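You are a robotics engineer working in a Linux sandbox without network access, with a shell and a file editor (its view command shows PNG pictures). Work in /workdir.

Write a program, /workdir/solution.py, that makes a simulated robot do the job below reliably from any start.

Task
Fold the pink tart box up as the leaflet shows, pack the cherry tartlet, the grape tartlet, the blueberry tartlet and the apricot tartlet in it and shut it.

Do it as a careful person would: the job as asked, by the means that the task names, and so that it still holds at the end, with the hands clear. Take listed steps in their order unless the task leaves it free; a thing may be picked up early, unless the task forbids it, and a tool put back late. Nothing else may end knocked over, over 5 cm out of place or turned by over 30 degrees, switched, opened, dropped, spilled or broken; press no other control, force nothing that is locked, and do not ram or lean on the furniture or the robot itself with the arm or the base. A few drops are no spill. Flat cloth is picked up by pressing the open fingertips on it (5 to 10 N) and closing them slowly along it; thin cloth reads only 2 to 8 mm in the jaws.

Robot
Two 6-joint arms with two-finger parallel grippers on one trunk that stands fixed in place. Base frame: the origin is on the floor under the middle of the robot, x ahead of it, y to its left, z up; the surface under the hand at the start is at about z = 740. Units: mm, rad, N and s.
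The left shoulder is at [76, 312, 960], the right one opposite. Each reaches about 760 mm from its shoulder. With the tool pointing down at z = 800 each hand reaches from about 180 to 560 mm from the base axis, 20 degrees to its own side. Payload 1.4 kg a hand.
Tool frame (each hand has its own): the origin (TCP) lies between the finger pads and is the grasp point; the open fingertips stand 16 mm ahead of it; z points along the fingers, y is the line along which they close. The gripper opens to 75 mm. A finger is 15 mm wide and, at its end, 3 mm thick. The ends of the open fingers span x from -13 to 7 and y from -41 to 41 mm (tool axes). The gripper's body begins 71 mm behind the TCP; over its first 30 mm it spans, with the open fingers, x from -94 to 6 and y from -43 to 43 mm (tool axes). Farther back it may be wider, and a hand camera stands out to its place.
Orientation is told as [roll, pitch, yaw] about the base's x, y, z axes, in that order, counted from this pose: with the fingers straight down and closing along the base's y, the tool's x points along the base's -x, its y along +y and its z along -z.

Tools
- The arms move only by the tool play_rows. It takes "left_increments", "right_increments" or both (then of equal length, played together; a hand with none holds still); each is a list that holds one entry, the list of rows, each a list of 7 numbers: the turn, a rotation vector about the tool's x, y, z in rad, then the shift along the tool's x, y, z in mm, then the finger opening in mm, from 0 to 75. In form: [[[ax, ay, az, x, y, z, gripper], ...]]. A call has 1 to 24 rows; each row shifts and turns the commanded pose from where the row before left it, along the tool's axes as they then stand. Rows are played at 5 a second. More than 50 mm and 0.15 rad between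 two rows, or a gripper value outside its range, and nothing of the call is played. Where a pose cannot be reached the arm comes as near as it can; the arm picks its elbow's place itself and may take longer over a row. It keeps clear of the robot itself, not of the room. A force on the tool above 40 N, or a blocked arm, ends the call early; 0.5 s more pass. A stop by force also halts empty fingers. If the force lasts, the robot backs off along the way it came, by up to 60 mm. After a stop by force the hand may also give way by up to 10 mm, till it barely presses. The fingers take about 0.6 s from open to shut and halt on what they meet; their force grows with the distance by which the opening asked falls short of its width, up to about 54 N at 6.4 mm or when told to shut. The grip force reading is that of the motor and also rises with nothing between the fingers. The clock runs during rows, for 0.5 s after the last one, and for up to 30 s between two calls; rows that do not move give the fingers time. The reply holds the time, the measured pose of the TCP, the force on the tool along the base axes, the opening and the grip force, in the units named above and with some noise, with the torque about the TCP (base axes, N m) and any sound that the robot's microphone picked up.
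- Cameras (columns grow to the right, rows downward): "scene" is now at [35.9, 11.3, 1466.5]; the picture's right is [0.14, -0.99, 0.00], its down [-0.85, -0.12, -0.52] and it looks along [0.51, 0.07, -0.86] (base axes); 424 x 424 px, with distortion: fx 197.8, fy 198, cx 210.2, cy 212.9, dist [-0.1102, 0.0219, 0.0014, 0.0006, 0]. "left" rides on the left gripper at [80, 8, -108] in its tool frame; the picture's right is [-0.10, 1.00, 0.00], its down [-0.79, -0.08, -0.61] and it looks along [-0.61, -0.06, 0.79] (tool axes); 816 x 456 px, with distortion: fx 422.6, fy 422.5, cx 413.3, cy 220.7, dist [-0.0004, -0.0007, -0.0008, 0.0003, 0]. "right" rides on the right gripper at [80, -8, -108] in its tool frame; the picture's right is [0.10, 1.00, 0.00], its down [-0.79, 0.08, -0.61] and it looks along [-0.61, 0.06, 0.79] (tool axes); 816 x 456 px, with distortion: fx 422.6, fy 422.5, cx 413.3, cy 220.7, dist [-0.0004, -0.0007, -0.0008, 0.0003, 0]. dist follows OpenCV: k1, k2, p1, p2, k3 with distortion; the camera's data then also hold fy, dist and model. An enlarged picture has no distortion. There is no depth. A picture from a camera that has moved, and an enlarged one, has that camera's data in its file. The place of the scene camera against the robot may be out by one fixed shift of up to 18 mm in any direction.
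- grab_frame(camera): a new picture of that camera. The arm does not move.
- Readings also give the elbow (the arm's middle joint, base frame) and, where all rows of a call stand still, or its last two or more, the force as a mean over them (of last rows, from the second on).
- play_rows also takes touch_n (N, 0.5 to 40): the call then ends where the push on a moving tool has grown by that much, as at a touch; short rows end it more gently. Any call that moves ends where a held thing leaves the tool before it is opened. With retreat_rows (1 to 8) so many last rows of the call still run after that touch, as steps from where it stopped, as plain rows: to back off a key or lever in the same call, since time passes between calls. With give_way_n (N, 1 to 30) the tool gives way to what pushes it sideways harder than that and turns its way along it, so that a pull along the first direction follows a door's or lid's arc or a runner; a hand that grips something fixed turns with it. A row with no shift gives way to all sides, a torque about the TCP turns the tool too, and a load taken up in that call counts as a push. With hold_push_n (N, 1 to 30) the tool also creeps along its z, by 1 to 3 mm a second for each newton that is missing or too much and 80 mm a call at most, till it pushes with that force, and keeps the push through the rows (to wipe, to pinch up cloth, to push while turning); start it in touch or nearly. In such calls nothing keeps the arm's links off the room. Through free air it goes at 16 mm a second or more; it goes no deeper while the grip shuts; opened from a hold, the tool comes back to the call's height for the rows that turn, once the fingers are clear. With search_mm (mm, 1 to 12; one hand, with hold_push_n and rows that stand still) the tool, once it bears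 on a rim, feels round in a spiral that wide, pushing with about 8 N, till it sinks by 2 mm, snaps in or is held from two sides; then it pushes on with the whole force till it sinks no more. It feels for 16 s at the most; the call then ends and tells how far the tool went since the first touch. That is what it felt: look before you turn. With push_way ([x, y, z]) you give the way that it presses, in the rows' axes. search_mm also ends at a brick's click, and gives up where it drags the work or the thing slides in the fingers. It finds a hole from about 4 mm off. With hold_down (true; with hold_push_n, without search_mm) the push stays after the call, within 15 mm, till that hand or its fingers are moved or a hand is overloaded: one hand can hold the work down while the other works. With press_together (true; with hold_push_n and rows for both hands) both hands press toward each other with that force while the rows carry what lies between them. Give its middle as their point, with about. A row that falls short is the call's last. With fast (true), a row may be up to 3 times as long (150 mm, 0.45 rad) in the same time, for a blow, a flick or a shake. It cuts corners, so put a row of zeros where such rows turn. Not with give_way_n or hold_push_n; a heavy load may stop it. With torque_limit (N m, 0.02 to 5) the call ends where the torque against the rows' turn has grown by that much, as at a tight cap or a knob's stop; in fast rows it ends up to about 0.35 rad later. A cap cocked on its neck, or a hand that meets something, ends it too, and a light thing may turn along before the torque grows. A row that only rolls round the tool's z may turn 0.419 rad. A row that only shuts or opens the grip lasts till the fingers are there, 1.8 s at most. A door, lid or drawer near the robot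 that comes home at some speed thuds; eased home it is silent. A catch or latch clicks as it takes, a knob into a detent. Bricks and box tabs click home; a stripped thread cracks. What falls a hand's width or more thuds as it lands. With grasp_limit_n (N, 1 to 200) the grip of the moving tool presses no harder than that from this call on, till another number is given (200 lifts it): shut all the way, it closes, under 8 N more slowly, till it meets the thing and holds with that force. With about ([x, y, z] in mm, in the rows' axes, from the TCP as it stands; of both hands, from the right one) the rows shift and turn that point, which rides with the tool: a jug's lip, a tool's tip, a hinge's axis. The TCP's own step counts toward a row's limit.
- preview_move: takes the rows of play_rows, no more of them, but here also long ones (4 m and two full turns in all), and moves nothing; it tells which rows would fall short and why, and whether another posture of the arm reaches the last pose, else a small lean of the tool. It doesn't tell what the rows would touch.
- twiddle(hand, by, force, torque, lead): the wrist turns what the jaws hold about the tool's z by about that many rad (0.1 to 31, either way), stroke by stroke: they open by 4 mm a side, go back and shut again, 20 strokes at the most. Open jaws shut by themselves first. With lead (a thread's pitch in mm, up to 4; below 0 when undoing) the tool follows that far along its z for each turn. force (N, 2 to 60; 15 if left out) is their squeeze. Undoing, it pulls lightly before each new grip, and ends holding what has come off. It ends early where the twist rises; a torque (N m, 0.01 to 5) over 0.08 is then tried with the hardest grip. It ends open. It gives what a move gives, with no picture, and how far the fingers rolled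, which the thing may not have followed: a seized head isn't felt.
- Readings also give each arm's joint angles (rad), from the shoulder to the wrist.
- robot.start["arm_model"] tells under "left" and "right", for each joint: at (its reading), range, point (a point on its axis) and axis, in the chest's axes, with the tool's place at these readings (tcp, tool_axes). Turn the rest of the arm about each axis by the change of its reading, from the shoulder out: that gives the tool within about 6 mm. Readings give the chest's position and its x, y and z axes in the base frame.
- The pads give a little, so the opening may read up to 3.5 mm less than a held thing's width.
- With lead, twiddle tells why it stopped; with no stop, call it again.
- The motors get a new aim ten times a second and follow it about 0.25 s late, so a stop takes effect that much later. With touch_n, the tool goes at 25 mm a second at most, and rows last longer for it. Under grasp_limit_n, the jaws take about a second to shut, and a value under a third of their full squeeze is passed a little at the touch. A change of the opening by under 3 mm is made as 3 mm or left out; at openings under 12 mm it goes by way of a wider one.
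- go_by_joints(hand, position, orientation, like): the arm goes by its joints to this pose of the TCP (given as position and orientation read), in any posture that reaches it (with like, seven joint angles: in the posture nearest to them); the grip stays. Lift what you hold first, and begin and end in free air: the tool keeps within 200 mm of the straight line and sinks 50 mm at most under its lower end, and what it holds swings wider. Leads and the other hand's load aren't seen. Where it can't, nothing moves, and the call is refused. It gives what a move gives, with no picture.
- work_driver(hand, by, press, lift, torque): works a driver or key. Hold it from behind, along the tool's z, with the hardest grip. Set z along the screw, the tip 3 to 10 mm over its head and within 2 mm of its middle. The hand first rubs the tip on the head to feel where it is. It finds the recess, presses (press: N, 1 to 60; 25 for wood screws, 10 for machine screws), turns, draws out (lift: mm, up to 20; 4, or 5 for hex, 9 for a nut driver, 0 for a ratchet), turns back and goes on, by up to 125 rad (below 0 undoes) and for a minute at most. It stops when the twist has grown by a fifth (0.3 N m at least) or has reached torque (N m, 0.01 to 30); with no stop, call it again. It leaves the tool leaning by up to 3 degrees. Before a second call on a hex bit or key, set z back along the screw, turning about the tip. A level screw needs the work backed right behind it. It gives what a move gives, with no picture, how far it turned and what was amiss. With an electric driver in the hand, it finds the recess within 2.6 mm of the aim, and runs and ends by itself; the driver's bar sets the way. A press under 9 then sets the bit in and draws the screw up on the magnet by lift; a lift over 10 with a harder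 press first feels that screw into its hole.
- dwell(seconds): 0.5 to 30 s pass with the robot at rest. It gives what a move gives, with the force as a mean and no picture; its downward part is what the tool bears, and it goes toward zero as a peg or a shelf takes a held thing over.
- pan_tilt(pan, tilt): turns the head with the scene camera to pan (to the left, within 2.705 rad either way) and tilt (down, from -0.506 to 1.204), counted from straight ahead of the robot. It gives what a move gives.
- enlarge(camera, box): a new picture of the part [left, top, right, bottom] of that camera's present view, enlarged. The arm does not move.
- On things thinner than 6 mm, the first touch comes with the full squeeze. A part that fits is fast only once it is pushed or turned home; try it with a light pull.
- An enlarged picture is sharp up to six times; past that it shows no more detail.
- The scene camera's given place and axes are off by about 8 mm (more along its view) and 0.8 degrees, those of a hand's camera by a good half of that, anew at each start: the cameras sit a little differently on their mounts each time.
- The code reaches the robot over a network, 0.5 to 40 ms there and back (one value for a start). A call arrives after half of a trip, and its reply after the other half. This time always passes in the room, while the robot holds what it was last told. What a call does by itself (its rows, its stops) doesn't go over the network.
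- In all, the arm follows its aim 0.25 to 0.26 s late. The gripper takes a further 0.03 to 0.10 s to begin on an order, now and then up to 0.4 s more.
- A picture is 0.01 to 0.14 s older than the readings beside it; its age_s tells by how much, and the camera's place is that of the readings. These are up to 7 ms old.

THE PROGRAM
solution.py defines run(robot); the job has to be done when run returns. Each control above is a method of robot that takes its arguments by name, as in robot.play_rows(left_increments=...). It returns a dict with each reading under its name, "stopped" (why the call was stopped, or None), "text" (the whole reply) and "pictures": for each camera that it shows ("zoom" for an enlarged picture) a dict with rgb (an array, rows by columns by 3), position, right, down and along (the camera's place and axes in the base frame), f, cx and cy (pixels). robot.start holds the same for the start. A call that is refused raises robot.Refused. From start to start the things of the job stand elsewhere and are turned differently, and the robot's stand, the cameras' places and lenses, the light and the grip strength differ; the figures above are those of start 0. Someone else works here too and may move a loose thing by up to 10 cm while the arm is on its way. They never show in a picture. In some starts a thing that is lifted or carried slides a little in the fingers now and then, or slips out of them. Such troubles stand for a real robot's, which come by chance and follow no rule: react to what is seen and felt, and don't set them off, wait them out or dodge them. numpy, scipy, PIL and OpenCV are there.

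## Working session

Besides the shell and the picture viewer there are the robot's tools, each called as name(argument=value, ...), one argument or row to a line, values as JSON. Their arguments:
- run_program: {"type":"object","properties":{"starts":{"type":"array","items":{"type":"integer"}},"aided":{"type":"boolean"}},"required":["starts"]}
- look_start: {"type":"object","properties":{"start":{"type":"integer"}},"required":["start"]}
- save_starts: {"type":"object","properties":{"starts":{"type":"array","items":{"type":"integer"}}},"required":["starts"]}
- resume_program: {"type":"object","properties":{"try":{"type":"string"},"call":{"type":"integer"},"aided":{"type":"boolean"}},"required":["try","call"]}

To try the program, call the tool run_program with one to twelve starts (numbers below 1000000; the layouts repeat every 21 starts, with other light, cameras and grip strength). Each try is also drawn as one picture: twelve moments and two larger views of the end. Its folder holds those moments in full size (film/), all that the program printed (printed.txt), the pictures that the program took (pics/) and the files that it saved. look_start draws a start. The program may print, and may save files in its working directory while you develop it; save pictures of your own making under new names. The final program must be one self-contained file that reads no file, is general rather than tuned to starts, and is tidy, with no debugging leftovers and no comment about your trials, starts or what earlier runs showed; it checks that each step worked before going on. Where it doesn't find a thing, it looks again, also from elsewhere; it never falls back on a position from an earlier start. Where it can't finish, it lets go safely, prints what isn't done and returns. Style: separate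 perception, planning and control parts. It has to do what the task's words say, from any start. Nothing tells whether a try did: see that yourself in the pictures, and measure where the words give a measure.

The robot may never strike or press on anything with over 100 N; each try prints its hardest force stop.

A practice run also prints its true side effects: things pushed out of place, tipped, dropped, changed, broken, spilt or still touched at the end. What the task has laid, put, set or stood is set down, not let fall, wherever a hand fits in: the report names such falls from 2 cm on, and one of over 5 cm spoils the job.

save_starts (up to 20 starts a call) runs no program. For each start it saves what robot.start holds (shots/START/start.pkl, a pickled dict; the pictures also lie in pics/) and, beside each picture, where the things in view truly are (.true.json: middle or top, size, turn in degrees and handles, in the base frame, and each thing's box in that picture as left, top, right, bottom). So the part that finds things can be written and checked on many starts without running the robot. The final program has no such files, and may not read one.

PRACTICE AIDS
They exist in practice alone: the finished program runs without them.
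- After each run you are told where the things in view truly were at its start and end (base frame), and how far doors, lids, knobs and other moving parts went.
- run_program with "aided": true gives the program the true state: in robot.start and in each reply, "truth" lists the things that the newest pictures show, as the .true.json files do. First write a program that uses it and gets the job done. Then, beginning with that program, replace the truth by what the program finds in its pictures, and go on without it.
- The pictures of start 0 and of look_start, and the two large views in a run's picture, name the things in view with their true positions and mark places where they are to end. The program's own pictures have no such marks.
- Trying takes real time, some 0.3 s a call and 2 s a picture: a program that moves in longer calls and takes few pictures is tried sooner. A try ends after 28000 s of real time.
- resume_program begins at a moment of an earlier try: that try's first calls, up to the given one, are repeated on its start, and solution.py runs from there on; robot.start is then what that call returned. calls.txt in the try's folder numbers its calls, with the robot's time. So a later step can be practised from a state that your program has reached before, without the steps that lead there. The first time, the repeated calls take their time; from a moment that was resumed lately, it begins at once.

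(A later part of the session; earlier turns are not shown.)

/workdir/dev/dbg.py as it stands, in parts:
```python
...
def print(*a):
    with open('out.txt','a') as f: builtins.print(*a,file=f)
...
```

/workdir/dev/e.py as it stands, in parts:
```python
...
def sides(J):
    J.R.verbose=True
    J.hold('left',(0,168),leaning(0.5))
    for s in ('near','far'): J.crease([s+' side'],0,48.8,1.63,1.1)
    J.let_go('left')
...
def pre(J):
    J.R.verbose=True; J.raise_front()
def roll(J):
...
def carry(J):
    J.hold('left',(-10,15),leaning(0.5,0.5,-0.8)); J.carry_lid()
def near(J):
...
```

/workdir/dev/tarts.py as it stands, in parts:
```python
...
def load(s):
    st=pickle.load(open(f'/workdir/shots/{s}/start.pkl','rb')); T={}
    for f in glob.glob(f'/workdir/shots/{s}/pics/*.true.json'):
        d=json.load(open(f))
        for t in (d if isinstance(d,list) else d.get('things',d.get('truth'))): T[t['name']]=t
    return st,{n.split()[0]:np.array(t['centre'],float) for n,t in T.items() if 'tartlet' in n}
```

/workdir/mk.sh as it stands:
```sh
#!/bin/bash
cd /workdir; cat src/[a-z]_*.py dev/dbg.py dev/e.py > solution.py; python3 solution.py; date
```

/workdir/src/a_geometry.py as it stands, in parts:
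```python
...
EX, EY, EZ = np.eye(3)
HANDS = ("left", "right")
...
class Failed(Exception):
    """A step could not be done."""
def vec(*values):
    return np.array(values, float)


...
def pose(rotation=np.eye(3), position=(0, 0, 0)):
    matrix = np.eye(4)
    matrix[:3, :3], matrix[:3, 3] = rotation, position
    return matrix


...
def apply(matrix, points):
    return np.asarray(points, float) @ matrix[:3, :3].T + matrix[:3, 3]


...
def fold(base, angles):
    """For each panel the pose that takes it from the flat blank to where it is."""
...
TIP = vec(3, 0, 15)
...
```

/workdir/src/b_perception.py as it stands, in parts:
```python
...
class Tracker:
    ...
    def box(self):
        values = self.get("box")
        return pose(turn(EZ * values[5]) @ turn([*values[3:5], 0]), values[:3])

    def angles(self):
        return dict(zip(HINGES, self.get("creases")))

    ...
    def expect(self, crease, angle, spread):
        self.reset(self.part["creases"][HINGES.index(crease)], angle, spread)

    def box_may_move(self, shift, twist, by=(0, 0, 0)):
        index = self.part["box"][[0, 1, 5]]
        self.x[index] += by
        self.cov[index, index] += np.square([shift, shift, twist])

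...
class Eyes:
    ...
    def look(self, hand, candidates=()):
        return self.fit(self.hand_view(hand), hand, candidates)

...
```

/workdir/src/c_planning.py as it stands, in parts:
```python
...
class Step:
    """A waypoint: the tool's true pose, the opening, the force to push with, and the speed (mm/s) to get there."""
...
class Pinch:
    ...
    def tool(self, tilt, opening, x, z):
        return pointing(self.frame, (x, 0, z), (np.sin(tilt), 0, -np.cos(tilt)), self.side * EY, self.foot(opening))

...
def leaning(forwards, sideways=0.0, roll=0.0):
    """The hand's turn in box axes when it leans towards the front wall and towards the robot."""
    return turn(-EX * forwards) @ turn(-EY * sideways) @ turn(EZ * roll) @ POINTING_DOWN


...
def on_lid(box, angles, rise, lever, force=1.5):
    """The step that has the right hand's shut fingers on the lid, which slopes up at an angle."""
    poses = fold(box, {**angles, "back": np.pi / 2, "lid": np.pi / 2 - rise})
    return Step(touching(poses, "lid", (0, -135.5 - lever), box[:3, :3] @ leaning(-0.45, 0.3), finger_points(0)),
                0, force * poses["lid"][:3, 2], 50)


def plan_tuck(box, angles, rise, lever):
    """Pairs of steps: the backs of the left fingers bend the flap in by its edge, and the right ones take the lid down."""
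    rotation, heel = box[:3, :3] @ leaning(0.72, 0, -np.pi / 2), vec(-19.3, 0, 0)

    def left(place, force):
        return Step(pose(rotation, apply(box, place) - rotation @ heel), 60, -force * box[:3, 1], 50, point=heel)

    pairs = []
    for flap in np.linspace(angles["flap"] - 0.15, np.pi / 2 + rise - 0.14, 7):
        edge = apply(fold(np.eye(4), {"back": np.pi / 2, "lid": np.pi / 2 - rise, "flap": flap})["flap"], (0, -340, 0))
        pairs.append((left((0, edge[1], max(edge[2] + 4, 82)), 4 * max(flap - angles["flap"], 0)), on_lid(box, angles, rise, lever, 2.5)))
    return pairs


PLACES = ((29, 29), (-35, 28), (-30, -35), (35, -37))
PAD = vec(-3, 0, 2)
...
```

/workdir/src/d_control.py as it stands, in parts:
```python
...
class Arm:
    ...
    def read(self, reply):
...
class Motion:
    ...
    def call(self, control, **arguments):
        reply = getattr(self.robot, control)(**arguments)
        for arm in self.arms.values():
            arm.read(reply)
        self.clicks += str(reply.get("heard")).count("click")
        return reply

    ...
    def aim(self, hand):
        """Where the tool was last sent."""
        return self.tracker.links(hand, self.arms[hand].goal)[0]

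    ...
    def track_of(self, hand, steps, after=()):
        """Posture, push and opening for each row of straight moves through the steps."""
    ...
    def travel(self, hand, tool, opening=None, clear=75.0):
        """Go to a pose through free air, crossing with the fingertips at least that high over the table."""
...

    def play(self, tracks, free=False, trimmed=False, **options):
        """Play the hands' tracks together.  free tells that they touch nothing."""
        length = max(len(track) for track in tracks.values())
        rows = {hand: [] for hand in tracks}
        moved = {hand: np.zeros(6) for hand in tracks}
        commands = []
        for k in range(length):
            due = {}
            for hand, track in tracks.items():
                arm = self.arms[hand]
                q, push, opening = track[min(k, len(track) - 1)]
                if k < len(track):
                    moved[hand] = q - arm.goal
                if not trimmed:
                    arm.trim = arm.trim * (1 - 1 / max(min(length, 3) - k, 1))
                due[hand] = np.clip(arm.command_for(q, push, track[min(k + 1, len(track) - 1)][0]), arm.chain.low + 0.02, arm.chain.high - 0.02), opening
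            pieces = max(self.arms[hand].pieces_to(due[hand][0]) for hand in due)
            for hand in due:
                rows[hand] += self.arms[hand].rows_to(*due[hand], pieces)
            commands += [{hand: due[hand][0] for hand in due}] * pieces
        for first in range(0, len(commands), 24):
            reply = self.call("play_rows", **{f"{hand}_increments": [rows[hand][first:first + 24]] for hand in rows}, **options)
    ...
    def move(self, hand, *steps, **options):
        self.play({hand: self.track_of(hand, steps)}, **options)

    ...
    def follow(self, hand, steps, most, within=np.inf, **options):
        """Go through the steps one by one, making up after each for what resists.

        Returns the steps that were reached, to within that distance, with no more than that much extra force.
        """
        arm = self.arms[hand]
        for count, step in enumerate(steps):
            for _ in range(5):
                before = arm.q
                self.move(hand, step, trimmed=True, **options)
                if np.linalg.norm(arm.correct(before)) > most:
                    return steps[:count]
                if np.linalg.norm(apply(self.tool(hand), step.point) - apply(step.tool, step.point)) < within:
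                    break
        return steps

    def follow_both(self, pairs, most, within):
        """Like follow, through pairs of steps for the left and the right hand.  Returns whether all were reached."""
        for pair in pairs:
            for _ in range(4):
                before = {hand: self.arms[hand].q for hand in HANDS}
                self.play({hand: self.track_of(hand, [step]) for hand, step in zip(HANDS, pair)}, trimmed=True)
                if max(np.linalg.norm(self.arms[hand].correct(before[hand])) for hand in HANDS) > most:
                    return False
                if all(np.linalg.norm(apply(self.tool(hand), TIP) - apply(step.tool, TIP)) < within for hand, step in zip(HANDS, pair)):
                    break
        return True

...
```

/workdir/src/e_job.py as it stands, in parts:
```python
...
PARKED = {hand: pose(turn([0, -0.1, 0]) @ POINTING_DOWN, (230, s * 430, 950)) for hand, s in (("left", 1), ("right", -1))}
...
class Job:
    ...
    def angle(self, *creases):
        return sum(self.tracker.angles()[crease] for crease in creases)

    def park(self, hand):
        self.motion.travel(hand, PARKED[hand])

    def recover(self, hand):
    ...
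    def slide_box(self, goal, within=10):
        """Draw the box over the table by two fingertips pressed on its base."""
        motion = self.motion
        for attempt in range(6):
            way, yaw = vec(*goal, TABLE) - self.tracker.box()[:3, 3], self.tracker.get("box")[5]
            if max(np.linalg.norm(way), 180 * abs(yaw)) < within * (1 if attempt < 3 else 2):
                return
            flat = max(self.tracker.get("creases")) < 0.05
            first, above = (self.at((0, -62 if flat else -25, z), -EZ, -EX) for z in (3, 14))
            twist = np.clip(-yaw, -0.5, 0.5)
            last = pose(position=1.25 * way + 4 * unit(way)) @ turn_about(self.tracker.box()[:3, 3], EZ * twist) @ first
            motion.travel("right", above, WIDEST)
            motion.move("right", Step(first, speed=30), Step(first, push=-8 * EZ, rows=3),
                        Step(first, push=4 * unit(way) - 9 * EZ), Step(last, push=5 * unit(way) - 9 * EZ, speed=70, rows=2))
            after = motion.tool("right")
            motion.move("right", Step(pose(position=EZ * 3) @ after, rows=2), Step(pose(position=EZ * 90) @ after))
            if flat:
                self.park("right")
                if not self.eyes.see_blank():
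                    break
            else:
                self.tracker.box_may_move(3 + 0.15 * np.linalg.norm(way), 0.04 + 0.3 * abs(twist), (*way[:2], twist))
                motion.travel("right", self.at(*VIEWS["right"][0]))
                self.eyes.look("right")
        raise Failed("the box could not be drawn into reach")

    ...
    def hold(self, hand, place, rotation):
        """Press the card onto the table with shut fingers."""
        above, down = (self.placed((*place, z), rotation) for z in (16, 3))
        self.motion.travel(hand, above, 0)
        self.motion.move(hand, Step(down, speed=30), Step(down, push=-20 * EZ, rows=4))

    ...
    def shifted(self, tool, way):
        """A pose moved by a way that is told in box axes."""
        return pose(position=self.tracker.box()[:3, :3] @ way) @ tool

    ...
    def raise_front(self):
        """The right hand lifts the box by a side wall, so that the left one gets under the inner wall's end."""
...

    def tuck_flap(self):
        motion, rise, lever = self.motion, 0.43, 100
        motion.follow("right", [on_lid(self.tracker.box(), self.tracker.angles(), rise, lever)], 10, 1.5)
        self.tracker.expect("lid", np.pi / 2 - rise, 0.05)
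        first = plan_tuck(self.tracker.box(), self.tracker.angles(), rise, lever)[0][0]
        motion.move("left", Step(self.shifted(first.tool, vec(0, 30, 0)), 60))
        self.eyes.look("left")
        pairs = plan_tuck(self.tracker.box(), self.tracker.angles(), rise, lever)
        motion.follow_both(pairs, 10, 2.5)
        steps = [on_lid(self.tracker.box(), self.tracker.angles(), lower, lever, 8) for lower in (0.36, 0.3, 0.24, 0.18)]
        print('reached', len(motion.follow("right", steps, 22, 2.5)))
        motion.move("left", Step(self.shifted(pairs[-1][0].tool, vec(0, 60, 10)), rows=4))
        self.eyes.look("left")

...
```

```bash
cd /workdir; python3 - <<'E'
def sub(f,a,b):
    s=open(f).read(); assert a in s,(f,a); open(f,'w').write(s.replace(a,b,1))
def cut(f,a,b,new):
    s=open(f).read(); i=s.index(a); j=s.index(b,i) if b else len(s); open(f,'w').write(s[:i]+new+s[j:])
C,D,J='src/c_planning.py','src/d_control.py','src/e_job.py'
cut(C,'def plan_tuck(','PLACES =','''def plan_tuck(box, angles, rise, lever, deeper):
    """Pairs of steps: first the backs of the left fingers bend the flap in, then they guide it while the right ones take the lid down."""
    rotation, heel = box[:3, :3] @ leaning(0.72, 0, -np.pi / 2), vec(-19.3, 0, 0)

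    def left(y, z, force):
        return Step(pose(rotation, apply(box, (0, y, z)) - rotation @ heel), 60, -force * box[:3, 1], 50, point=heel)

    bending = []
    for flap in np.linspace(min(angles["flap"], 1.5) - 0.15, np.pi / 2 + rise - 0.17 + deeper / 41, 6):
        edge = apply(fold(np.eye(4), {"back": np.pi / 2, "lid": np.pi / 2 - rise, "flap": flap})["flap"], (0, -340, 0))
        bending.append((left(edge[1], max(edge[2] + 4, 82), 4 * max(flap - angles["flap"], 0)), on_lid(box, angles, rise, lever, 2.5)))
    return bending, [(left(y - deeper, 82, 3), on_lid(box, angles, lower, lever, force))
                     for y, lower, force in ((71, 0.35, 6), (72.5, 0.28, 9), (74, 0.21, 10), (76, 0.16, 11))]


''')
cut(J,'    def tuck_flap(self):',None,'''    def lid_rise(self, lever):
        """How steeply the lid slopes up under the right hand's fingers."""
        level = on_lid(self.tracker.box(), self.tracker.angles(), 0, lever).tool
        return np.arcsin(np.clip((apply(self.motion.tool("right"), TIP) - apply(level, TIP))[2] / lever, -1, 1))

    def tuck_flap(self):
        motion, rise, lever = self.motion, 0.43, 100
        for deeper in (0, 3, -2, 6):
            motion.follow("right", [on_lid(self.tracker.box(), self.tracker.angles(), rise, lever)], 6, 2.5)
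            self.tracker.expect("lid", np.pi / 2 - self.lid_rise(lever), 0.04)
            first = plan_tuck(self.tracker.box(), self.tracker.angles(), rise, lever, deeper)[0][0][0]
            motion.move("left", Step(self.shifted(first.tool, vec(0, 30, 0)), 60))
            self.eyes.look("left")
            bending, lowering = plan_tuck(self.tracker.box(), self.tracker.angles(), rise, lever, deeper)
            motion.follow_both(bending, 8, 3.5)
            for left, right in lowering:
                motion.play({"left": motion.track_of("left", [left]), "right": motion.track_of("right", [right])}, trimmed=("left",))
            slope = self.lid_rise(lever)
            print('slope', slope)
            motion.move("right", on_lid(self.tracker.box(), self.tracker.angles(), slope, lever, 3))
            motion.move("left", Step(self.shifted(left.tool, vec(0, 60, 10)), rows=4))
            self.tracker.box_may_move(3, 0.02)
            if slope < 0.235:
                return
        raise Failed("the lid's flap does not go in")

    def press_lid(self):
        motion = self.motion
        steps = [on_lid(self.tracker.box(), self.tracker.angles(), rise, 100, 4) for rise in (0.12, 0.05, -0.01)]
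        motion.follow("right", steps, 8, 2.5)
        motion.call("dwell", seconds=5)
        motion.move("right", Step(self.shifted(steps[-1].tool, 3 * EZ), rows=3), Step(self.shifted(steps[-1].tool, vec(0, -90, 110))))
        motion.call("dwell", seconds=5)
        self.tracker.expect("lid", np.pi / 2, 0.04)
        self.tracker.expect("flap", np.pi / 2, 0.04)
        self.eyes.look("left")
''')
sub(D,'''def play(self, tracks, free=False, trimmed=False, **options):
        """Play the hands' tracks together.  free tells that they touch nothing."""''','''def play(self, tracks, free=False, trimmed=(), **options):
        """Play the hands' tracks together.  free tells that they touch nothing; trimmed hands go on making up for their load."""''')
sub(D,'if not trimmed:','if hand not in trimmed:')
sub(D,'self.move(hand, step, trimmed=True, **options)','self.move(hand, step, trimmed=[hand], **options)')
sub(D,'for hand, step in zip(HANDS, pair)}, trimmed=True)','for hand, step in zip(HANDS, pair)}, trimmed=HANDS)')
sub(J,'trimmed=("left",)','trimmed=["left"]')
sub('dev/e.py',"    J.R.verbose=True; J.raise_front()","    J.R.verbose=True\n    for _ in range(3):\n        if J.angle('front')<0.65: J.raise_front()")
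sub('dev/e.py',"    J.hold('left',(-10,15)","    J.slide_box((392,-185),32); J.hold('left',(-10,15)")
E
./mk.sh; python3 dev/dry.py 5 2>&1 | tail -3
```

```text
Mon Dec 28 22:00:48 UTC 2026
5 ok 873 s; lowest over y>0/35: sides/hold/travel 39/71 sides/hold 26/58 sides/let_go -67/-66 sides2/hold/travel 21/22 sides2/let_go 3/259 pre/raise_front 11/32 roll/roll_front 27/34 near/let_go 19/259 pack/pack/take_tartlet 16/16 pack/pack/dsd/set_down_tartlet 24/24 lower/lower_lid/clamp_box 25/25 lower/lower_lid/unclamp_box 6/6
```

```bash
cd /workdir; python3 - <<'E'
def sub(f,a,b):
    s=open(f).read(); assert a in s,(f,a); open(f,'w').write(s.replace(a,b,1))
J='src/e_job.py'
sub(J,'''        self.motion.travel(hand, PARKED[hand])
''','''        if np.linalg.norm(self.motion.aim(hand)[:3, 3] - PARKED[hand][:3, 3]) > 50:
            self.motion.travel(hand, PARKED[hand])
''')
sub(J,'''(1 if attempt < 3 else 2):
                return
''','''(1 if attempt < 3 else 2):
                return self.park("right") if attempt else None
            self.park("left")
''')
E
./mk.sh; python3 dev/dry.py 5 2>&1 | tail -3 | cut -c1-50
```

```text
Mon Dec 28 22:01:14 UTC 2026
5 ok 873 s; lowest over y>0/35: sides/hold/travel 
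```

run_program(
  starts=[2,4,5,6,13,14,18,19],
  aided=true,
)

```text
start 2: the program ran to its end; ended at 256 s after 150 calls; force stops 0; side effects: tart box is still touched; picture: runs/066_start2/film.png
truly, at the start (base frame, mm): pink tart box middle [460.0, -191.0, 742.0], turned 180.0 degrees; cherry tartlet middle [446.0, 250.0, 762.0], turned 151.0 degrees; pink tart box inside top [460.0, -193.0, 743.0], turned 180.0 degrees; grape tartlet middle [370.0, 292.0, 762.0], turned 174.0 degrees; blueberry tartlet middle [398.0, 163.0, 762.0], turned -163.0 degrees; apricot tartlet middle [323.0, 204.0, 762.0], turned -140.0 degrees; pink tart box right front ear middle [354.0, -79.0, 741.0], turned to 0.0 degrees (shut 90.0, open 0.0); pink tart box right side middle [354.0, -191.0, 742.0], turned to -0.0 degrees (shut 90.0, open 0.0); pink tart box wall top middle [460.0, -52.0, 741.0], turned to -0.0 degrees (shut 90.0, open 0.0); pink tart box front wall middle [460.0, -80.0, 741.0], turned to 0.0 degrees (shut 90.0, open 0.0); pink tart box inner wall middle [460.0, -25.0, 741.0], turned to -0.0 degrees (shut 90.0, open 0.0); pink tart box right back ear middle [354.0, -302.0, 742.0], turned to -0.0 degrees (shut 90.0, open 0.0); pastry board middle [384.0, 227.0, 746.0], turned 151.0 degrees; pink tart box left front ear middle [566.0, -79.0, 741.0], turned to 0.0 degrees (shut 90.0, open 0.0); pink tart box back wall middle [460.0, -303.0, 742.0], turned to -0.0 degrees (shut 90.0, open 0.0); pink tart box left side middle [566.0, -192.0, 742.0], turned to -0.0 degrees (shut 90.0, open 0.0)
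truly, at the end (base frame, mm): pink tart box middle [402.0, -184.0, 741.0], turned 179.0 degrees; pink tart box inside top [402.0, -186.0, 743.0], turned 179.0 degrees; blueberry tartlet middle [398.0, 163.0, 762.0], turned -163.0 degrees; apricot tartlet middle [323.0, 204.0, 762.0], turned -140.0 degrees; pink tart box front wall middle [403.0, -73.0, 742.0], turned to 0.0 degrees (shut 90.0, open 0.0); pink tart box wall top middle [404.0, -45.0, 742.0], turned to -0.1 degrees (shut 90.0, open 0.0); pink tart box right side middle [323.0, -183.0, 766.0], turned to 94.8 degrees (shut 90.0, open 0.0); pink tart box left front ear middle [493.0, -73.0, 765.0], turned to 0.0 degrees (shut 90.0, open 0.0); pink tart box inner wall middle [404.0, -18.0, 742.0], turned to 0.1 degrees (shut 90.0, open 0.0); pink tart box left side middle [492.0, -185.0, 765.0], turned to 70.0 degrees (shut 90.0, open 0.0); pink tart box right front ear middle [304.0, -79.0, 768.0], turned to -43.1 degrees (shut 90.0, open 0.0); pink tart box right back ear middle [303.0, -286.0, 767.0], turned to -43.1 degrees (shut 90.0, open 0.0); pink tart box back wall middle [401.0, -295.0, 742.0], turned to 0.0 degrees (shut 90.0, open 0.0); pink tart box left back ear middle [491.0, -296.0, 765.0], turned to 0.2 degrees (shut 90.0, open 0.0); pink tart box right lid wing middle [304.0, -404.0, 742.0], turned to 0.0 degrees (shut 90.0, open 0.0); pink tart box lid middle [400.0, -401.0, 742.0], turned to -0.0 degrees (shut 90.0, open 0.0)
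truly, parts that move: pink tart box right front ear turns from 90 (shut) to 0 (open) degrees: 0 at the start, -77.8 to 0 on the way, -43.1 at the end; pink tart box right side turns from 90 (shut) to 0 (open) degrees: -0 at the start, -0 to 160.6 on the way, 94.8 at the end; pink tart box wall top turns from 90 (shut) to 0 (open) degrees: -0 at the start, -0.2 to -0 on the way, -0.1 at the end; pink tart box front wall turns from 90 (shut) to 0 (open) degrees: 0 at the start, 0 to 0 on the way, 0 at the end; pink tart box inner wall turns from 90 (shut) to 0 (open) degrees: -0 at the start, -0 to 0.2 on the way, 0.1 at the end; pink tart box right back ear turns from 90 (shut) to 0 (open) degrees: -0 at the start, -77.8 to 0.3 on the way, -43.1 at the end; pink tart box left front ear turns from 90 (shut) to 0 (open) degrees: 0 at the start, 0 to 0 on the way, 0 at the end; pink tart box back wall turns from 90 (shut) to 0 (open) degrees: -0 at the start, -0 to -0 on the way, 0 at the end

start 4: the program ran to its end; ended at 377 s after 254 calls; force stops 0; side effects: tart box is still touched; tart box front is still touched; tart box inner is still touched; picture: runs/066_start4/film.png
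truly, at the start (base frame, mm): pink tart box middle [410.0, -241.0, 742.0], turned 180.0 degrees; cherry tartlet middle [407.0, 191.0, 762.0], turned 151.0 degrees; pink tart box inside top [410.0, -243.0, 743.0], turned 180.0 degrees; grape tartlet middle [332.0, 232.0, 762.0], turned 174.0 degrees; blueberry tartlet middle [359.0, 103.0, 762.0], turned -163.0 degrees; apricot tartlet middle [284.0, 145.0, 762.0], turned -140.0 degrees; pastry board middle [345.0, 168.0, 746.0], turned 151.0 degrees; pink tart box right front ear middle [304.0, -129.0, 741.0], turned to 0.0 degrees (shut 90.0, open 0.0); pink tart box right side middle [304.0, -241.0, 742.0], turned to -0.0 degrees (shut 90.0, open 0.0); pink tart box front wall middle [410.0, -130.0, 741.0], turned to 0.0 degrees (shut 90.0, open 0.0); pink tart box wall top middle [410.0, -102.0, 741.0], turned to -0.0 degrees (shut 90.0, open 0.0); pink tart box inner wall middle [410.0, -75.0, 741.0], turned to -0.0 degrees (shut 90.0, open 0.0); pink tart box right back ear middle [304.0, -352.0, 742.0], turned to -0.0 degrees (shut 90.0, open 0.0); pink tart box left front ear middle [516.0, -129.0, 741.0], turned to 0.0 degrees (shut 90.0, open 0.0); pink tart box back wall middle [410.0, -353.0, 742.0], turned to -0.0 degrees (shut 90.0, open 0.0); pink tart box left side middle [516.0, -242.0, 742.0], turned to -0.0 degrees (shut 90.0, open 0.0)
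truly, at the end (base frame, mm): pink tart box middle [411.0, -195.0, 741.0], turned 178.0 degrees; pink tart box inside top [411.0, -196.0, 743.0], turned 178.0 degrees; pink tart box inner wall middle [412.0, -132.0, 772.0], turned to 38.3 degrees (shut 90.0, open 0.0); pink tart box wall top middle [413.0, -112.0, 790.0], turned to 97.8 degrees (shut 90.0, open 0.0); pink tart box front wall middle [413.0, -108.0, 766.0], turned to 90.5 degrees (shut 90.0, open 0.0); pink tart box right front ear middle [361.0, -110.0, 766.0], turned to 90.0 degrees (shut 90.0, open 0.0); pink tart box left front ear middle [465.0, -114.0, 766.0], turned to 91.6 degrees (shut 90.0, open 0.0); pink tart box back wall middle [407.0, -306.0, 741.0], turned to 0.0 degrees (shut 90.0, open 0.0); pink tart box left side middle [492.0, -197.0, 766.0], turned to 90.4 degrees (shut 90.0, open 0.0); pink tart box right side middle [329.0, -192.0, 766.0], turned to 90.2 degrees (shut 90.0, open 0.0); pink tart box left back ear middle [495.0, -307.0, 766.0], turned to -13.7 degrees (shut 90.0, open 0.0); pink tart box right back ear middle [318.0, -301.0, 766.0], turned to -16.7 degrees (shut 90.0, open 0.0); pink tart box lid middle [404.0, -412.0, 742.0], turned to -0.0 degrees (shut 90.0, open 0.0); pink tart box left lid wing middle [500.0, -418.0, 742.0], turned to 0.0 degrees (shut 90.0, open 0.0); pink tart box right lid wing middle [308.0, -412.0, 742.0], turned to 0.2 degrees (shut 90.0, open 0.0); box leaflet middle [680.0, -291.0, 873.0], turned -86.0 degrees
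truly, parts that move: pink tart box right front ear turns from 90 (shut) to 0 (open) degrees: 0 at the start, -78.8 to 159.6 on the way, 90 at the end; pink tart box right side turns from 90 (shut) to 0 (open) degrees: -0 at the start, -0 to 161 on the way, 90.2 at the end; pink tart box front wall turns from 90 (shut) to 0 (open) degrees: 0 at the start, 0 to 90.8 on the way, 90.5 at the end; pink tart box wall top turns from 90 (shut) to 0 (open) degrees: -0 at the start, -0.2 to 98.1 on the way, 97.8 at the end; pink tart box inner wall turns from 90 (shut) to 0 (open) degrees: -0 at the start, -0 to 38.3 on the way, 38.3 at the end; pink tart box right back ear turns from 90 (shut) to 0 (open) degrees: -0 at the start, -78.7 to -0 on the way, -16.7 at the end; pink tart box left front ear turns from 90 (shut) to 0 (open) degrees: 0 at the start, -51 to 161.8 on the way, 91.6 at the end; pink tart box back wall turns from 90 (shut) to 0 (open) degrees: -0 at the start, -1.1 to 0.6 on the way, 0 at the end

start 5: the program ran to its end; ended at 390 s after 277 calls; force stops 0; side effects: tart box right side is still touched; tart box right back ear is still touched; picture: runs/066_start5/film.png
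truly, at the start (base frame, mm): pink tart box middle [460.0, -291.0, 742.0], turned 180.0 degrees; cherry tartlet middle [388.0, 201.0, 762.0], turned -144.0 degrees; pink tart box inside top [460.0, -293.0, 743.0], turned 180.0 degrees; grape tartlet middle [318.0, 150.0, 762.0], turned -121.0 degrees; blueberry tartlet middle [446.0, 119.0, 762.0], turned -98.0 degrees; apricot tartlet middle [376.0, 69.0, 762.0], turned -75.0 degrees; pastry board middle [382.0, 135.0, 746.0], turned -144.0 degrees; pink tart box right front ear middle [354.0, -179.0, 741.0], turned to 0.0 degrees (shut 90.0, open 0.0); pink tart box right side middle [354.0, -291.0, 742.0], turned to -0.0 degrees (shut 90.0, open 0.0); pink tart box wall top middle [460.0, -152.0, 741.0], turned to -0.0 degrees (shut 90.0, open 0.0); pink tart box front wall middle [460.0, -180.0, 741.0], turned to 0.0 degrees (shut 90.0, open 0.0); pink tart box inner wall middle [460.0, -125.0, 741.0], turned to -0.0 degrees (shut 90.0, open 0.0); pink tart box right back ear middle [354.0, -402.0, 742.0], turned to -0.0 degrees (shut 90.0, open 0.0); pink tart box left front ear middle [566.0, -179.0, 741.0], turned to 0.0 degrees (shut 90.0, open 0.0); pink tart box back wall middle [460.0, -403.0, 742.0], turned to -0.0 degrees (shut 90.0, open 0.0); pink tart box left side middle [566.0, -292.0, 742.0], turned to -0.0 degrees (shut 90.0, open 0.0)
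truly, at the end (base frame, mm): pink tart box middle [388.0, -188.0, 742.0], turned -177.0 degrees; pink tart box inside top [388.0, -190.0, 743.0], turned -177.0 degrees; grape tartlet middle [318.0, 150.0, 762.0], turned -121.0 degrees; pink tart box right front ear middle [279.0, -88.0, 764.0], turned to -42.3 degrees (shut 90.0, open 0.0); pink tart box right back ear middle [308.0, -303.0, 766.0], turned to -4.0 degrees (shut 90.0, open 0.0); pink tart box right side middle [304.0, -192.0, 766.0], turned to 84.6 degrees (shut 90.0, open 0.0); pink tart box back wall middle [393.0, -299.0, 742.0], turned to 0.0 degrees (shut 90.0, open 0.0); pink tart box front wall middle [382.0, -77.0, 742.0], turned to 0.0 degrees (shut 90.0, open 0.0); pink tart box wall top middle [381.0, -49.0, 742.0], turned to -0.2 degrees (shut 90.0, open 0.0); pink tart box inner wall middle [380.0, -22.0, 742.0], turned to 0.2 degrees (shut 90.0, open 0.0); pink tart box right lid wing middle [303.0, -413.0, 742.0], turned to 0.2 degrees (shut 90.0, open 0.0); pink tart box lid middle [399.0, -405.0, 742.0], turned to -0.0 degrees (shut 90.0, open 0.0); pink tart box left back ear middle [487.0, -294.0, 763.0], turned to -0.1 degrees (shut 90.0, open 0.0); pink tart box left side middle [482.0, -184.0, 763.0], turned to 60.3 degrees (shut 90.0, open 0.0); pink tart box left front ear middle [452.0, -101.0, 777.0], turned to 88.3 degrees (shut 90.0, open 0.0); pink tart box left lid wing middle [495.0, -404.0, 742.0], turned to 1.1 degrees (shut 90.0, open 0.0)
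truly, parts that move: pink tart box right front ear turns from 90 (shut) to 0 (open) degrees: 0 at the start, -77.8 to 0 on the way, -42.3 at the end; pink tart box right side turns from 90 (shut) to 0 (open) degrees: -0 at the start, -0 to 160.7 on the way, 84.6 at the end; pink tart box wall top turns from 90 (shut) to 0 (open) degrees: -0 at the start, -0.2 to -0 on the way, -0.2 at the end; pink tart box front wall turns from 90 (shut) to 0 (open) degrees: 0 at the start, 0 to 0.1 on the way, 0 at the end; pink tart box inner wall turns from 90 (shut) to 0 (open) degrees: -0 at the start, -0 to 0.2 on the way, 0.2 at the end; pink tart box right back ear turns from 90 (shut) to 0 (open) degrees: -0 at the start, -77.8 to -0 on the way, -4 at the end; pink tart box left front ear turns from 90 (shut) to 0 (open) degrees: 0 at the start, -1.4 to 154.8 on the way, 88.3 at the end; pink tart box back wall turns from 90 (shut) to 0 (open) degrees: -0 at the start, -0.3 to 4.5 on the way, 0 at the end

start 6: the program ran to its end; ended at 431 s after 285 calls; force stops 0; side effects: none; picture: runs/066_start6/film.png
truly, at the start (base frame, mm): pink tart box middle [410.0, -92.0, 742.0], turned -180.0 degrees; cherry tartlet middle [359.0, 411.0, 762.0], turned -124.0 degrees; pink tart box inside top [410.0, -94.0, 743.0], turned -180.0 degrees; grape tartlet middle [311.0, 340.0, 762.0], turned -101.0 degrees; blueberry tartlet middle [442.0, 356.0, 762.0], turned -78.0 degrees; apricot tartlet middle [394.0, 284.0, 762.0], turned -55.0 degrees; pink tart box right front ear middle [304.0, 20.0, 741.0], turned to 0.0 degrees (shut 90.0, open 0.0); pink tart box right side middle [304.0, -92.0, 742.0], turned to -0.0 degrees (shut 90.0, open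 0.0); pink tart box front wall middle [410.0, 19.0, 741.0], turned to 0.0 degrees (shut 90.0, open 0.0); pink tart box wall top middle [410.0, 47.0, 741.0], turned to -0.0 degrees (shut 90.0, open 0.0); pink tart box inner wall middle [409.0, 74.0, 741.0], turned to -0.0 degrees (shut 90.0, open 0.0); pastry board middle [377.0, 348.0, 746.0], turned -124.0 degrees; pink tart box right back ear middle [304.0, -203.0, 742.0], turned to -0.0 degrees (shut 90.0, open 0.0); pink tart box back wall middle [410.0, -204.0, 742.0], turned to -0.0 degrees (shut 90.0, open 0.0); pink tart box left front ear middle [516.0, 20.0, 741.0], turned to 0.0 degrees (shut 90.0, open 0.0); pink tart box left side middle [516.0, -92.0, 742.0], turned to -0.0 degrees (shut 90.0, open 0.0)
truly, at the end (base frame, mm): pink tart box middle [393.0, -190.0, 742.0], turned 176.0 degrees; cherry tartlet middle [359.0, 411.0, 762.0], turned -124.0 degrees; pink tart box inside top [393.0, -191.0, 743.0], turned 176.0 degrees; grape tartlet middle [311.0, 340.0, 762.0], turned -101.0 degrees; blueberry tartlet middle [442.0, 356.0, 762.0], turned -78.0 degrees; pink tart box inner wall middle [399.0, -99.0, 790.0], turned to 64.1 degrees (shut 90.0, open 0.0); pink tart box wall top middle [400.0, -74.0, 784.0], turned to 55.5 degrees (shut 90.0, open 0.0); pink tart box front wall middle [400.0, -88.0, 761.0], turned to 52.2 degrees (shut 90.0, open 0.0); pink tart box right front ear middle [346.0, -102.0, 766.0], turned to 87.5 degrees (shut 90.0, open 0.0); pink tart box left front ear middle [450.0, -109.0, 766.0], turned to 87.7 degrees (shut 90.0, open 0.0); pink tart box left side middle [474.0, -195.0, 766.0], turned to 90.4 degrees (shut 90.0, open 0.0); pink tart box right side middle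 [311.0, -184.0, 766.0], turned to 90.1 degrees (shut 90.0, open 0.0); pink tart box back wall middle [385.0, -301.0, 742.0], turned to 0.0 degrees (shut 90.0, open 0.0); pink tart box left back ear middle [473.0, -305.0, 766.0], turned to -14.2 degrees (shut 90.0, open 0.0); pink tart box right back ear middle [295.0, -293.0, 766.0], turned to -18.4 degrees (shut 90.0, open 0.0); pink tart box lid middle [378.0, -406.0, 742.0], turned to -0.0 degrees (shut 90.0, open 0.0)
truly, parts that move: pink tart box right front ear turns from 90 (shut) to 0 (open) degrees: 0 at the start, -78.9 to 149 on the way, 87.5 at the end; pink tart box right side turns from 90 (shut) to 0 (open) degrees: -0 at the start, -0 to 161.6 on the way, 90.1 at the end; pink tart box front wall turns from 90 (shut) to 0 (open) degrees: 0 at the start, 0 to 90.6 on the way, 52.2 at the end; pink tart box wall top turns from 90 (shut) to 0 (open) degrees: -0 at the start, -0.2 to 98.4 on the way, 55.5 at the end; pink tart box inner wall turns from 90 (shut) to 0 (open) degrees: -0 at the start, -0 to 111.8 on the way, 64.1 at the end; pink tart box right back ear turns from 90 (shut) to 0 (open) degrees: -0 at the start, -78.9 to -0 on the way, -18.4 at the end; pink tart box back wall turns from 90 (shut) to 0 (open) degrees: -0 at the start, -0.9 to 0.1 on the way, 0 at the end; pink tart box left front ear turns from 90 (shut) to 0 (open) degrees: 0 at the start, -51.6 to 152.2 on the way, 87.7 at the end

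start 13: the program ran to its end; ended at 225 s after 133 calls; force stops 0; side effects: tart box is still touched; picture: runs/066_start13/film.png
truly, at the start (base frame, mm): pink tart box middle [510.0, -142.0, 742.0], turned 180.0 degrees; cherry tartlet middle [547.0, 182.0, 762.0], turned 100.0 degrees; grape tartlet middle [532.0, 267.0, 762.0], turned 123.0 degrees; blueberry tartlet middle [448.0, 164.0, 762.0], turned 146.0 degrees; apricot tartlet middle [433.0, 249.0, 762.0], turned 169.0 degrees; pink tart box right front ear middle [404.0, -29.0, 741.0], turned to 0.0 degrees (shut 90.0, open 0.0); pink tart box right side middle [404.0, -141.0, 742.0], turned to -0.0 degrees (shut 90.0, open 0.0); pink tart box front wall middle [510.0, -30.0, 741.0], turned to 0.0 degrees (shut 90.0, open 0.0); pink tart box wall top middle [510.0, -2.0, 741.0], turned to -0.0 degrees (shut 90.0, open 0.0); pink tart box right back ear middle [404.0, -252.0, 742.0], turned to -0.0 degrees (shut 90.0, open 0.0); pink tart box inner wall middle [510.0, 25.0, 741.0], turned to -0.0 degrees (shut 90.0, open 0.0); pink tart box back wall middle [510.0, -253.0, 742.0], turned to -0.0 degrees (shut 90.0, open 0.0); pastry board middle [490.0, 216.0, 746.0], turned 100.0 degrees; pink tart box left front ear middle [616.0, -29.0, 741.0], turned to 0.0 degrees (shut 90.0, open 0.0); pink tart box right lid wing middle [414.0, -362.0, 741.0], turned to 0.0 degrees (shut 90.0, open 0.0); pink tart box left side middle [616.0, -142.0, 742.0], turned to -0.0 degrees (shut 90.0, open 0.0)
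truly, at the end (base frame, mm): pink tart box middle [388.0, -194.0, 741.0], turned 178.0 degrees; pink tart box inside top [388.0, -196.0, 743.0], turned 178.0 degrees; blueberry tartlet middle [448.0, 164.0, 762.0], turned 146.0 degrees; pink tart box front wall middle [393.0, -83.0, 742.0], turned to 0.0 degrees (shut 90.0, open 0.0); pink tart box wall top middle [394.0, -55.0, 742.0], turned to -0.2 degrees (shut 90.0, open 0.0); pink tart box right side middle [309.0, -191.0, 766.0], turned to 94.5 degrees (shut 90.0, open 0.0); pink tart box left front ear middle [483.0, -85.0, 764.0], turned to 0.0 degrees (shut 90.0, open 0.0); pink tart box inner wall middle [395.0, -28.0, 742.0], turned to 0.2 degrees (shut 90.0, open 0.0); pink tart box right front ear middle [293.0, -86.0, 768.0], turned to -43.3 degrees (shut 90.0, open 0.0); pink tart box right back ear middle [286.0, -294.0, 767.0], turned to -43.3 degrees (shut 90.0, open 0.0); pink tart box left side middle [479.0, -198.0, 765.0], turned to 69.0 degrees (shut 90.0, open 0.0); pink tart box back wall middle [384.0, -305.0, 742.0], turned to 0.0 degrees (shut 90.0, open 0.0); pink tart box left back ear middle [474.0, -308.0, 764.0], turned to 0.1 degrees (shut 90.0, open 0.0); pink tart box right lid wing middle [284.0, -411.0, 742.0], turned to 0.0 degrees (shut 90.0, open 0.0); pink tart box lid middle [380.0, -411.0, 742.0], turned to -0.0 degrees (shut 90.0, open 0.0); pink tart box left lid wing middle [476.0, -418.0, 742.0], turned to 0.0 degrees (shut 90.0, open 0.0)
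truly, parts that move: pink tart box right front ear turns from 90 (shut) to 0 (open) degrees: 0 at the start, -78.1 to 0 on the way, -43.3 at the end; pink tart box right side turns from 90 (shut) to 0 (open) degrees: -0 at the start, -0 to 160.9 on the way, 94.5 at the end; pink tart box front wall turns from 90 (shut) to 0 (open) degrees: 0 at the start, 0 to 0 on the way, 0 at the end; pink tart box wall top turns from 90 (shut) to 0 (open) degrees: -0 at the start, -0.2 to -0 on the way, -0.2 at the end; pink tart box right back ear turns from 90 (shut) to 0 (open) degrees: -0 at the start, -78.1 to -0 on the way, -43.3 at the end; pink tart box inner wall turns from 90 (shut) to 0 (open) degrees: -0 at the start, -0 to 0.2 on the way, 0.2 at the end; pink tart box back wall turns from 90 (shut) to 0 (open) degrees: -0 at the start, -0 to -0 on the way, 0 at the end; pink tart box left front ear turns from 90 (shut) to 0 (open) degrees: 0 at the start, 0 to 0 on the way, 0 at the end

start 14: the program ran to its end; ended at 227 s after 132 calls; force stops 0; side effects: tart box is still touched; picture: runs/066_start14/film.png
truly, at the start (base frame, mm): pink tart box middle [410.0, -241.0, 742.0], turned 180.0 degrees; cherry tartlet middle [373.0, 181.0, 762.0], turned 164.0 degrees; pink tart box inside top [410.0, -243.0, 743.0], turned 180.0 degrees; grape tartlet middle [290.0, 205.0, 762.0], turned -173.0 degrees; blueberry tartlet middle [345.0, 85.0, 762.0], turned -150.0 degrees; apricot tartlet middle [262.0, 109.0, 762.0], turned -127.0 degrees; pastry board middle [317.0, 145.0, 746.0], turned 164.0 degrees; pink tart box right side middle [304.0, -241.0, 742.0], turned to -0.0 degrees (shut 90.0, open 0.0); pink tart box right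 front ear middle [304.0, -129.0, 741.0], turned to 0.0 degrees (shut 90.0, open 0.0); pink tart box front wall middle [410.0, -130.0, 741.0], turned to 0.0 degrees (shut 90.0, open 0.0); pink tart box wall top middle [410.0, -102.0, 741.0], turned to -0.0 degrees (shut 90.0, open 0.0); pink tart box inner wall middle [410.0, -75.0, 741.0], turned to -0.0 degrees (shut 90.0, open 0.0); pink tart box right back ear middle [304.0, -352.0, 742.0], turned to -0.0 degrees (shut 90.0, open 0.0); pink tart box back wall middle [410.0, -353.0, 742.0], turned to -0.0 degrees (shut 90.0, open 0.0); pink tart box left side middle [516.0, -242.0, 742.0], turned to -0.0 degrees (shut 90.0, open 0.0); pink tart box left front ear middle [516.0, -129.0, 741.0], turned to 0.0 degrees (shut 90.0, open 0.0)
truly, at the end (base frame, mm): pink tart box middle [392.0, -186.0, 741.0], turned -179.0 degrees; pink tart box inside top [392.0, -187.0, 743.0], turned -179.0 degrees; grape tartlet middle [290.0, 205.0, 762.0], turned -173.0 degrees; blueberry tartlet middle [345.0, 85.0, 762.0], turned -150.0 degrees; apricot tartlet middle [262.0, 109.0, 762.0], turned -127.0 degrees; pink tart box front wall middle [390.0, -74.0, 742.0], turned to 0.0 degrees (shut 90.0, open 0.0); pink tart box wall top middle [390.0, -47.0, 742.0], turned to -0.1 degrees (shut 90.0, open 0.0); pink tart box right side middle [312.0, -187.0, 766.0], turned to 94.5 degrees (shut 90.0, open 0.0); pink tart box left front ear middle [481.0, -72.0, 764.0], turned to 0.0 degrees (shut 90.0, open 0.0); pink tart box inner wall middle [390.0, -19.0, 742.0], turned to 0.1 degrees (shut 90.0, open 0.0); pink tart box right front ear middle [291.0, -82.0, 768.0], turned to -43.4 degrees (shut 90.0, open 0.0); pink tart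 box right back ear middle [295.0, -290.0, 767.0], turned to -43.4 degrees (shut 90.0, open 0.0); pink tart box left side middle [483.0, -185.0, 764.0], turned to 67.5 degrees (shut 90.0, open 0.0); pink tart box back wall middle [393.0, -297.0, 742.0], turned to 0.0 degrees (shut 90.0, open 0.0); pink tart box left back ear middle [484.0, -295.0, 764.0], turned to 0.0 degrees (shut 90.0, open 0.0); pink tart box right lid wing middle [298.0, -407.0, 742.0], turned to 0.0 degrees (shut 90.0, open 0.0)
truly, parts that move: pink tart box right side turns from 90 (shut) to 0 (open) degrees: -0 at the start, -0 to 161.5 on the way, 94.5 at the end; pink tart box right front ear turns from 90 (shut) to 0 (open) degrees: 0 at the start, -78.9 to 0 on the way, -43.4 at the end; pink tart box front wall turns from 90 (shut) to 0 (open) degrees: 0 at the start, 0 to 0 on the way, 0 at the end; pink tart box wall top turns from 90 (shut) to 0 (open) degrees: -0 at the start, -0.2 to -0 on the way, -0.1 at the end; pink tart box inner wall turns from 90 (shut) to 0 (open) degrees: -0 at the start, -0 to 0.2 on the way, 0.1 at the end; pink tart box right back ear turns from 90 (shut) to 0 (open) degrees: -0 at the start, -78.9 to -0 on the way, -43.4 at the end; pink tart box back wall turns from 90 (shut) to 0 (open) degrees: -0 at the start, -0.1 to -0 on the way, 0 at the end; pink tart box left side turns from 90 (shut) to 0 (open) degrees: -0 at the start, -0 to 117.7 on the way, 67.5 at the end

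start 18: the program ran to its end; ended at 402 s after 277 calls; force stops 0; side effects: tart box is still touched; tart box front is still touched; tart box inner is still touched; picture: runs/066_start18/film.png
truly, at the start (base frame, mm): pink tart box middle [460.0, -141.0, 742.0], turned 180.0 degrees; cherry tartlet middle [408.0, 332.0, 762.0], turned -96.0 degrees; pink tart box inside top [460.0, -143.0, 743.0], turned 180.0 degrees; grape tartlet middle [399.0, 246.0, 762.0], turned -73.0 degrees; blueberry tartlet middle [507.0, 321.0, 762.0], turned -50.0 degrees; apricot tartlet middle [498.0, 236.0, 762.0], turned -27.0 degrees; pink tart box right front ear middle [354.0, -29.0, 741.0], turned to 0.0 degrees (shut 90.0, open 0.0); pink tart box right side middle [354.0, -141.0, 742.0], turned to -0.0 degrees (shut 90.0, open 0.0); pink tart box front wall middle [460.0, -30.0, 741.0], turned to 0.0 degrees (shut 90.0, open 0.0); pink tart box wall top middle [460.0, -2.0, 741.0], turned to -0.0 degrees (shut 90.0, open 0.0); pink tart box inner wall middle [460.0, 25.0, 741.0], turned to -0.0 degrees (shut 90.0, open 0.0); pink tart box right back ear middle [354.0, -252.0, 742.0], turned to -0.0 degrees (shut 90.0, open 0.0); pastry board middle [453.0, 284.0, 746.0], turned -96.0 degrees; pink tart box back wall middle [460.0, -253.0, 742.0], turned to -0.0 degrees (shut 90.0, open 0.0); pink tart box left front ear middle [566.0, -29.0, 741.0], turned to 0.0 degrees (shut 90.0, open 0.0); pink tart box left side middle [566.0, -142.0, 742.0], turned to -0.0 degrees (shut 90.0, open 0.0)
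truly, at the end (base frame, mm): pink tart box middle [399.0, -191.0, 741.0], turned 178.0 degrees; cherry tartlet middle [408.0, 332.0, 762.0], turned -96.0 degrees; pink tart box inside top [399.0, -192.0, 743.0], turned 178.0 degrees; grape tartlet middle [399.0, 246.0, 762.0], turned -73.0 degrees; blueberry tartlet middle [507.0, 321.0, 762.0], turned -50.0 degrees; apricot tartlet middle [498.0, 236.0, 762.0], turned -27.0 degrees; pink tart box inner wall middle [402.0, -121.0, 768.0], turned to 56.3 degrees (shut 90.0, open 0.0); pink tart box front wall middle [402.0, -104.0, 766.0], turned to 88.8 degrees (shut 90.0, open 0.0); pink tart box wall top middle [402.0, -107.0, 790.0], turned to 96.7 degrees (shut 90.0, open 0.0); pink tart box right front ear middle [350.0, -105.0, 766.0], turned to 89.6 degrees (shut 90.0, open 0.0); pink tart box left front ear middle [454.0, -110.0, 766.0], turned to 89.6 degrees (shut 90.0, open 0.0); pink tart box back wall middle [394.0, -302.0, 741.0], turned to 0.0 degrees (shut 90.0, open 0.0); pink tart box left side middle [480.0, -194.0, 766.0], turned to 90.5 degrees (shut 90.0, open 0.0); pink tart box right side middle [317.0, -187.0, 766.0], turned to 90.0 degrees (shut 90.0, open 0.0); pink tart box left back ear middle [482.0, -304.0, 766.0], turned to -14.5 degrees (shut 90.0, open 0.0); pink tart box right back ear middle [304.0, -296.0, 766.0], turned to -18.6 degrees (shut 90.0, open 0.0)
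truly, parts that move: pink tart box right front ear turns from 90 (shut) to 0 (open) degrees: 0 at the start, -78.9 to 150.5 on the way, 89.6 at the end; pink tart box right side turns from 90 (shut) to 0 (open) degrees: -0 at the start, -0 to 161.1 on the way, 90 at the end; pink tart box front wall turns from 90 (shut) to 0 (open) degrees: 0 at the start, 0 to 90.7 on the way, 88.8 at the end; pink tart box wall top turns from 90 (shut) to 0 (open) degrees: -0 at the start, -0.2 to 98.3 on the way, 96.7 at the end; pink tart box inner wall turns from 90 (shut) to 0 (open) degrees: -0 at the start, -0 to 56.5 on the way, 56.3 at the end; pink tart box right back ear turns from 90 (shut) to 0 (open) degrees: -0 at the start, -78.9 to 0.1 on the way, -18.6 at the end; pink tart box back wall turns from 90 (shut) to 0 (open) degrees: -0 at the start, -0.9 to 0.1 on the way, 0 at the end; pink tart box left front ear turns from 90 (shut) to 0 (open) degrees: 0 at the start, -50.6 to 164 on the way, 89.6 at the end

start 19: the program ran to its end; ended at 1051 s after 711 calls; force stops 0; side effects: none; picture: runs/066_start19/film.png
truly, at the start (base frame, mm): pink tart box middle [460.0, -191.0, 742.0], turned 180.0 degrees; cherry tartlet middle [291.0, 106.0, 762.0], turned -17.0 degrees; pink tart box inside top [460.0, -193.0, 743.0], turned 180.0 degrees; grape tartlet middle [374.0, 82.0, 762.0], turned 6.0 degrees; blueberry tartlet middle [320.0, 202.0, 762.0], turned 29.0 degrees; apricot tartlet middle [403.0, 177.0, 762.0], turned 52.0 degrees; pink tart box right front ear middle [354.0, -79.0, 741.0], turned to 0.0 degrees (shut 90.0, open 0.0); pink tart box right side middle [354.0, -191.0, 742.0], turned to -0.0 degrees (shut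 90.0, open 0.0); pastry board middle [347.0, 142.0, 746.0], turned -17.0 degrees; pink tart box front wall middle [460.0, -80.0, 741.0], turned to 0.0 degrees (shut 90.0, open 0.0); pink tart box wall top middle [460.0, -52.0, 741.0], turned to -0.0 degrees (shut 90.0, open 0.0); pink tart box inner wall middle [460.0, -25.0, 741.0], turned to -0.0 degrees (shut 90.0, open 0.0); pink tart box right back ear middle [354.0, -302.0, 742.0], turned to -0.0 degrees (shut 90.0, open 0.0); pink tart box back wall middle [460.0, -303.0, 742.0], turned to -0.0 degrees (shut 90.0, open 0.0); pink tart box left front ear middle [566.0, -79.0, 741.0], turned to 0.0 degrees (shut 90.0, open 0.0); pink tart box left side middle [566.0, -192.0, 742.0], turned to -0.0 degrees (shut 90.0, open 0.0)
truly, at the end (base frame, mm): pink tart box middle [382.0, -115.0, 741.0], turned 178.0 degrees; cherry tartlet middle [412.0, -81.0, 753.0], turned -55.0 degrees; pink tart box inside top [382.0, -117.0, 743.0], turned 178.0 degrees; grape tartlet middle [349.0, -85.0, 753.0], turned 38.0 degrees; blueberry tartlet middle [350.0, -147.0, 753.0], turned 35.0 degrees; apricot tartlet middle [412.0, -153.0, 753.0], turned 32.0 degrees; pink tart box lid flap middle [381.0, -157.0, 926.0], turned to 92.3 degrees (shut 90.0, open 0.0); pink tart box lid middle [379.0, -204.0, 857.0], turned to 56.8 degrees (shut 90.0, open 0.0); pink tart box wall top middle [385.0, -32.0, 791.0], turned to 90.3 degrees (shut 90.0, open 0.0); pink tart box front wall middle [385.0, -29.0, 766.0], turned to 89.4 degrees (shut 90.0, open 0.0); pink tart box inner wall middle [385.0, -36.0, 766.0], turned to 88.9 degrees (shut 90.0, open 0.0); pink tart box right front ear middle [333.0, -30.0, 766.0], turned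 to 89.6 degrees (shut 90.0, open 0.0); pink tart box left front ear middle [437.0, -34.0, 766.0], turned to 89.6 degrees (shut 90.0, open 0.0); pink tart box left lid wing middle [457.0, -187.0, 854.0], turned to 90.4 degrees (shut 90.0, open 0.0); pink tart box right lid wing middle [304.0, -182.0, 854.0], turned to 94.0 degrees (shut 90.0, open 0.0); pastry board middle [352.0, 139.0, 746.0], turned -18.0 degrees
truly, parts that move: pink tart box right front ear turns from 90 (shut) to 0 (open) degrees: 0 at the start, -77.1 to 151.1 on the way, 89.6 at the end; pink tart box right side turns from 90 (shut) to 0 (open) degrees: -0 at the start, -0 to 160.6 on the way, 90 at the end; pink tart box front wall turns from 90 (shut) to 0 (open) degrees: 0 at the start, 0 to 90.6 on the way, 89.4 at the end; pink tart box wall top turns from 90 (shut) to 0 (open) degrees: -0 at the start, -0.2 to 98.3 on the way, 90.3 at the end; pink tart box inner wall turns from 90 (shut) to 0 (open) degrees: -0 at the start, -0 to 110.5 on the way, 88.9 at the end; pink tart box right back ear turns from 90 (shut) to 0 (open) degrees: -0 at the start, -77.1 to 153 on the way, 90.1 at the end; pink tart box back wall turns from 90 (shut) to 0 (open) degrees: -0 at the start, -1 to 90.5 on the way, 90.5 at the end; pink tart box left front ear turns from 90 (shut) to 0 (open) degrees: 0 at the start, -51 to 156.3 on the way, 89.6 at the end
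```

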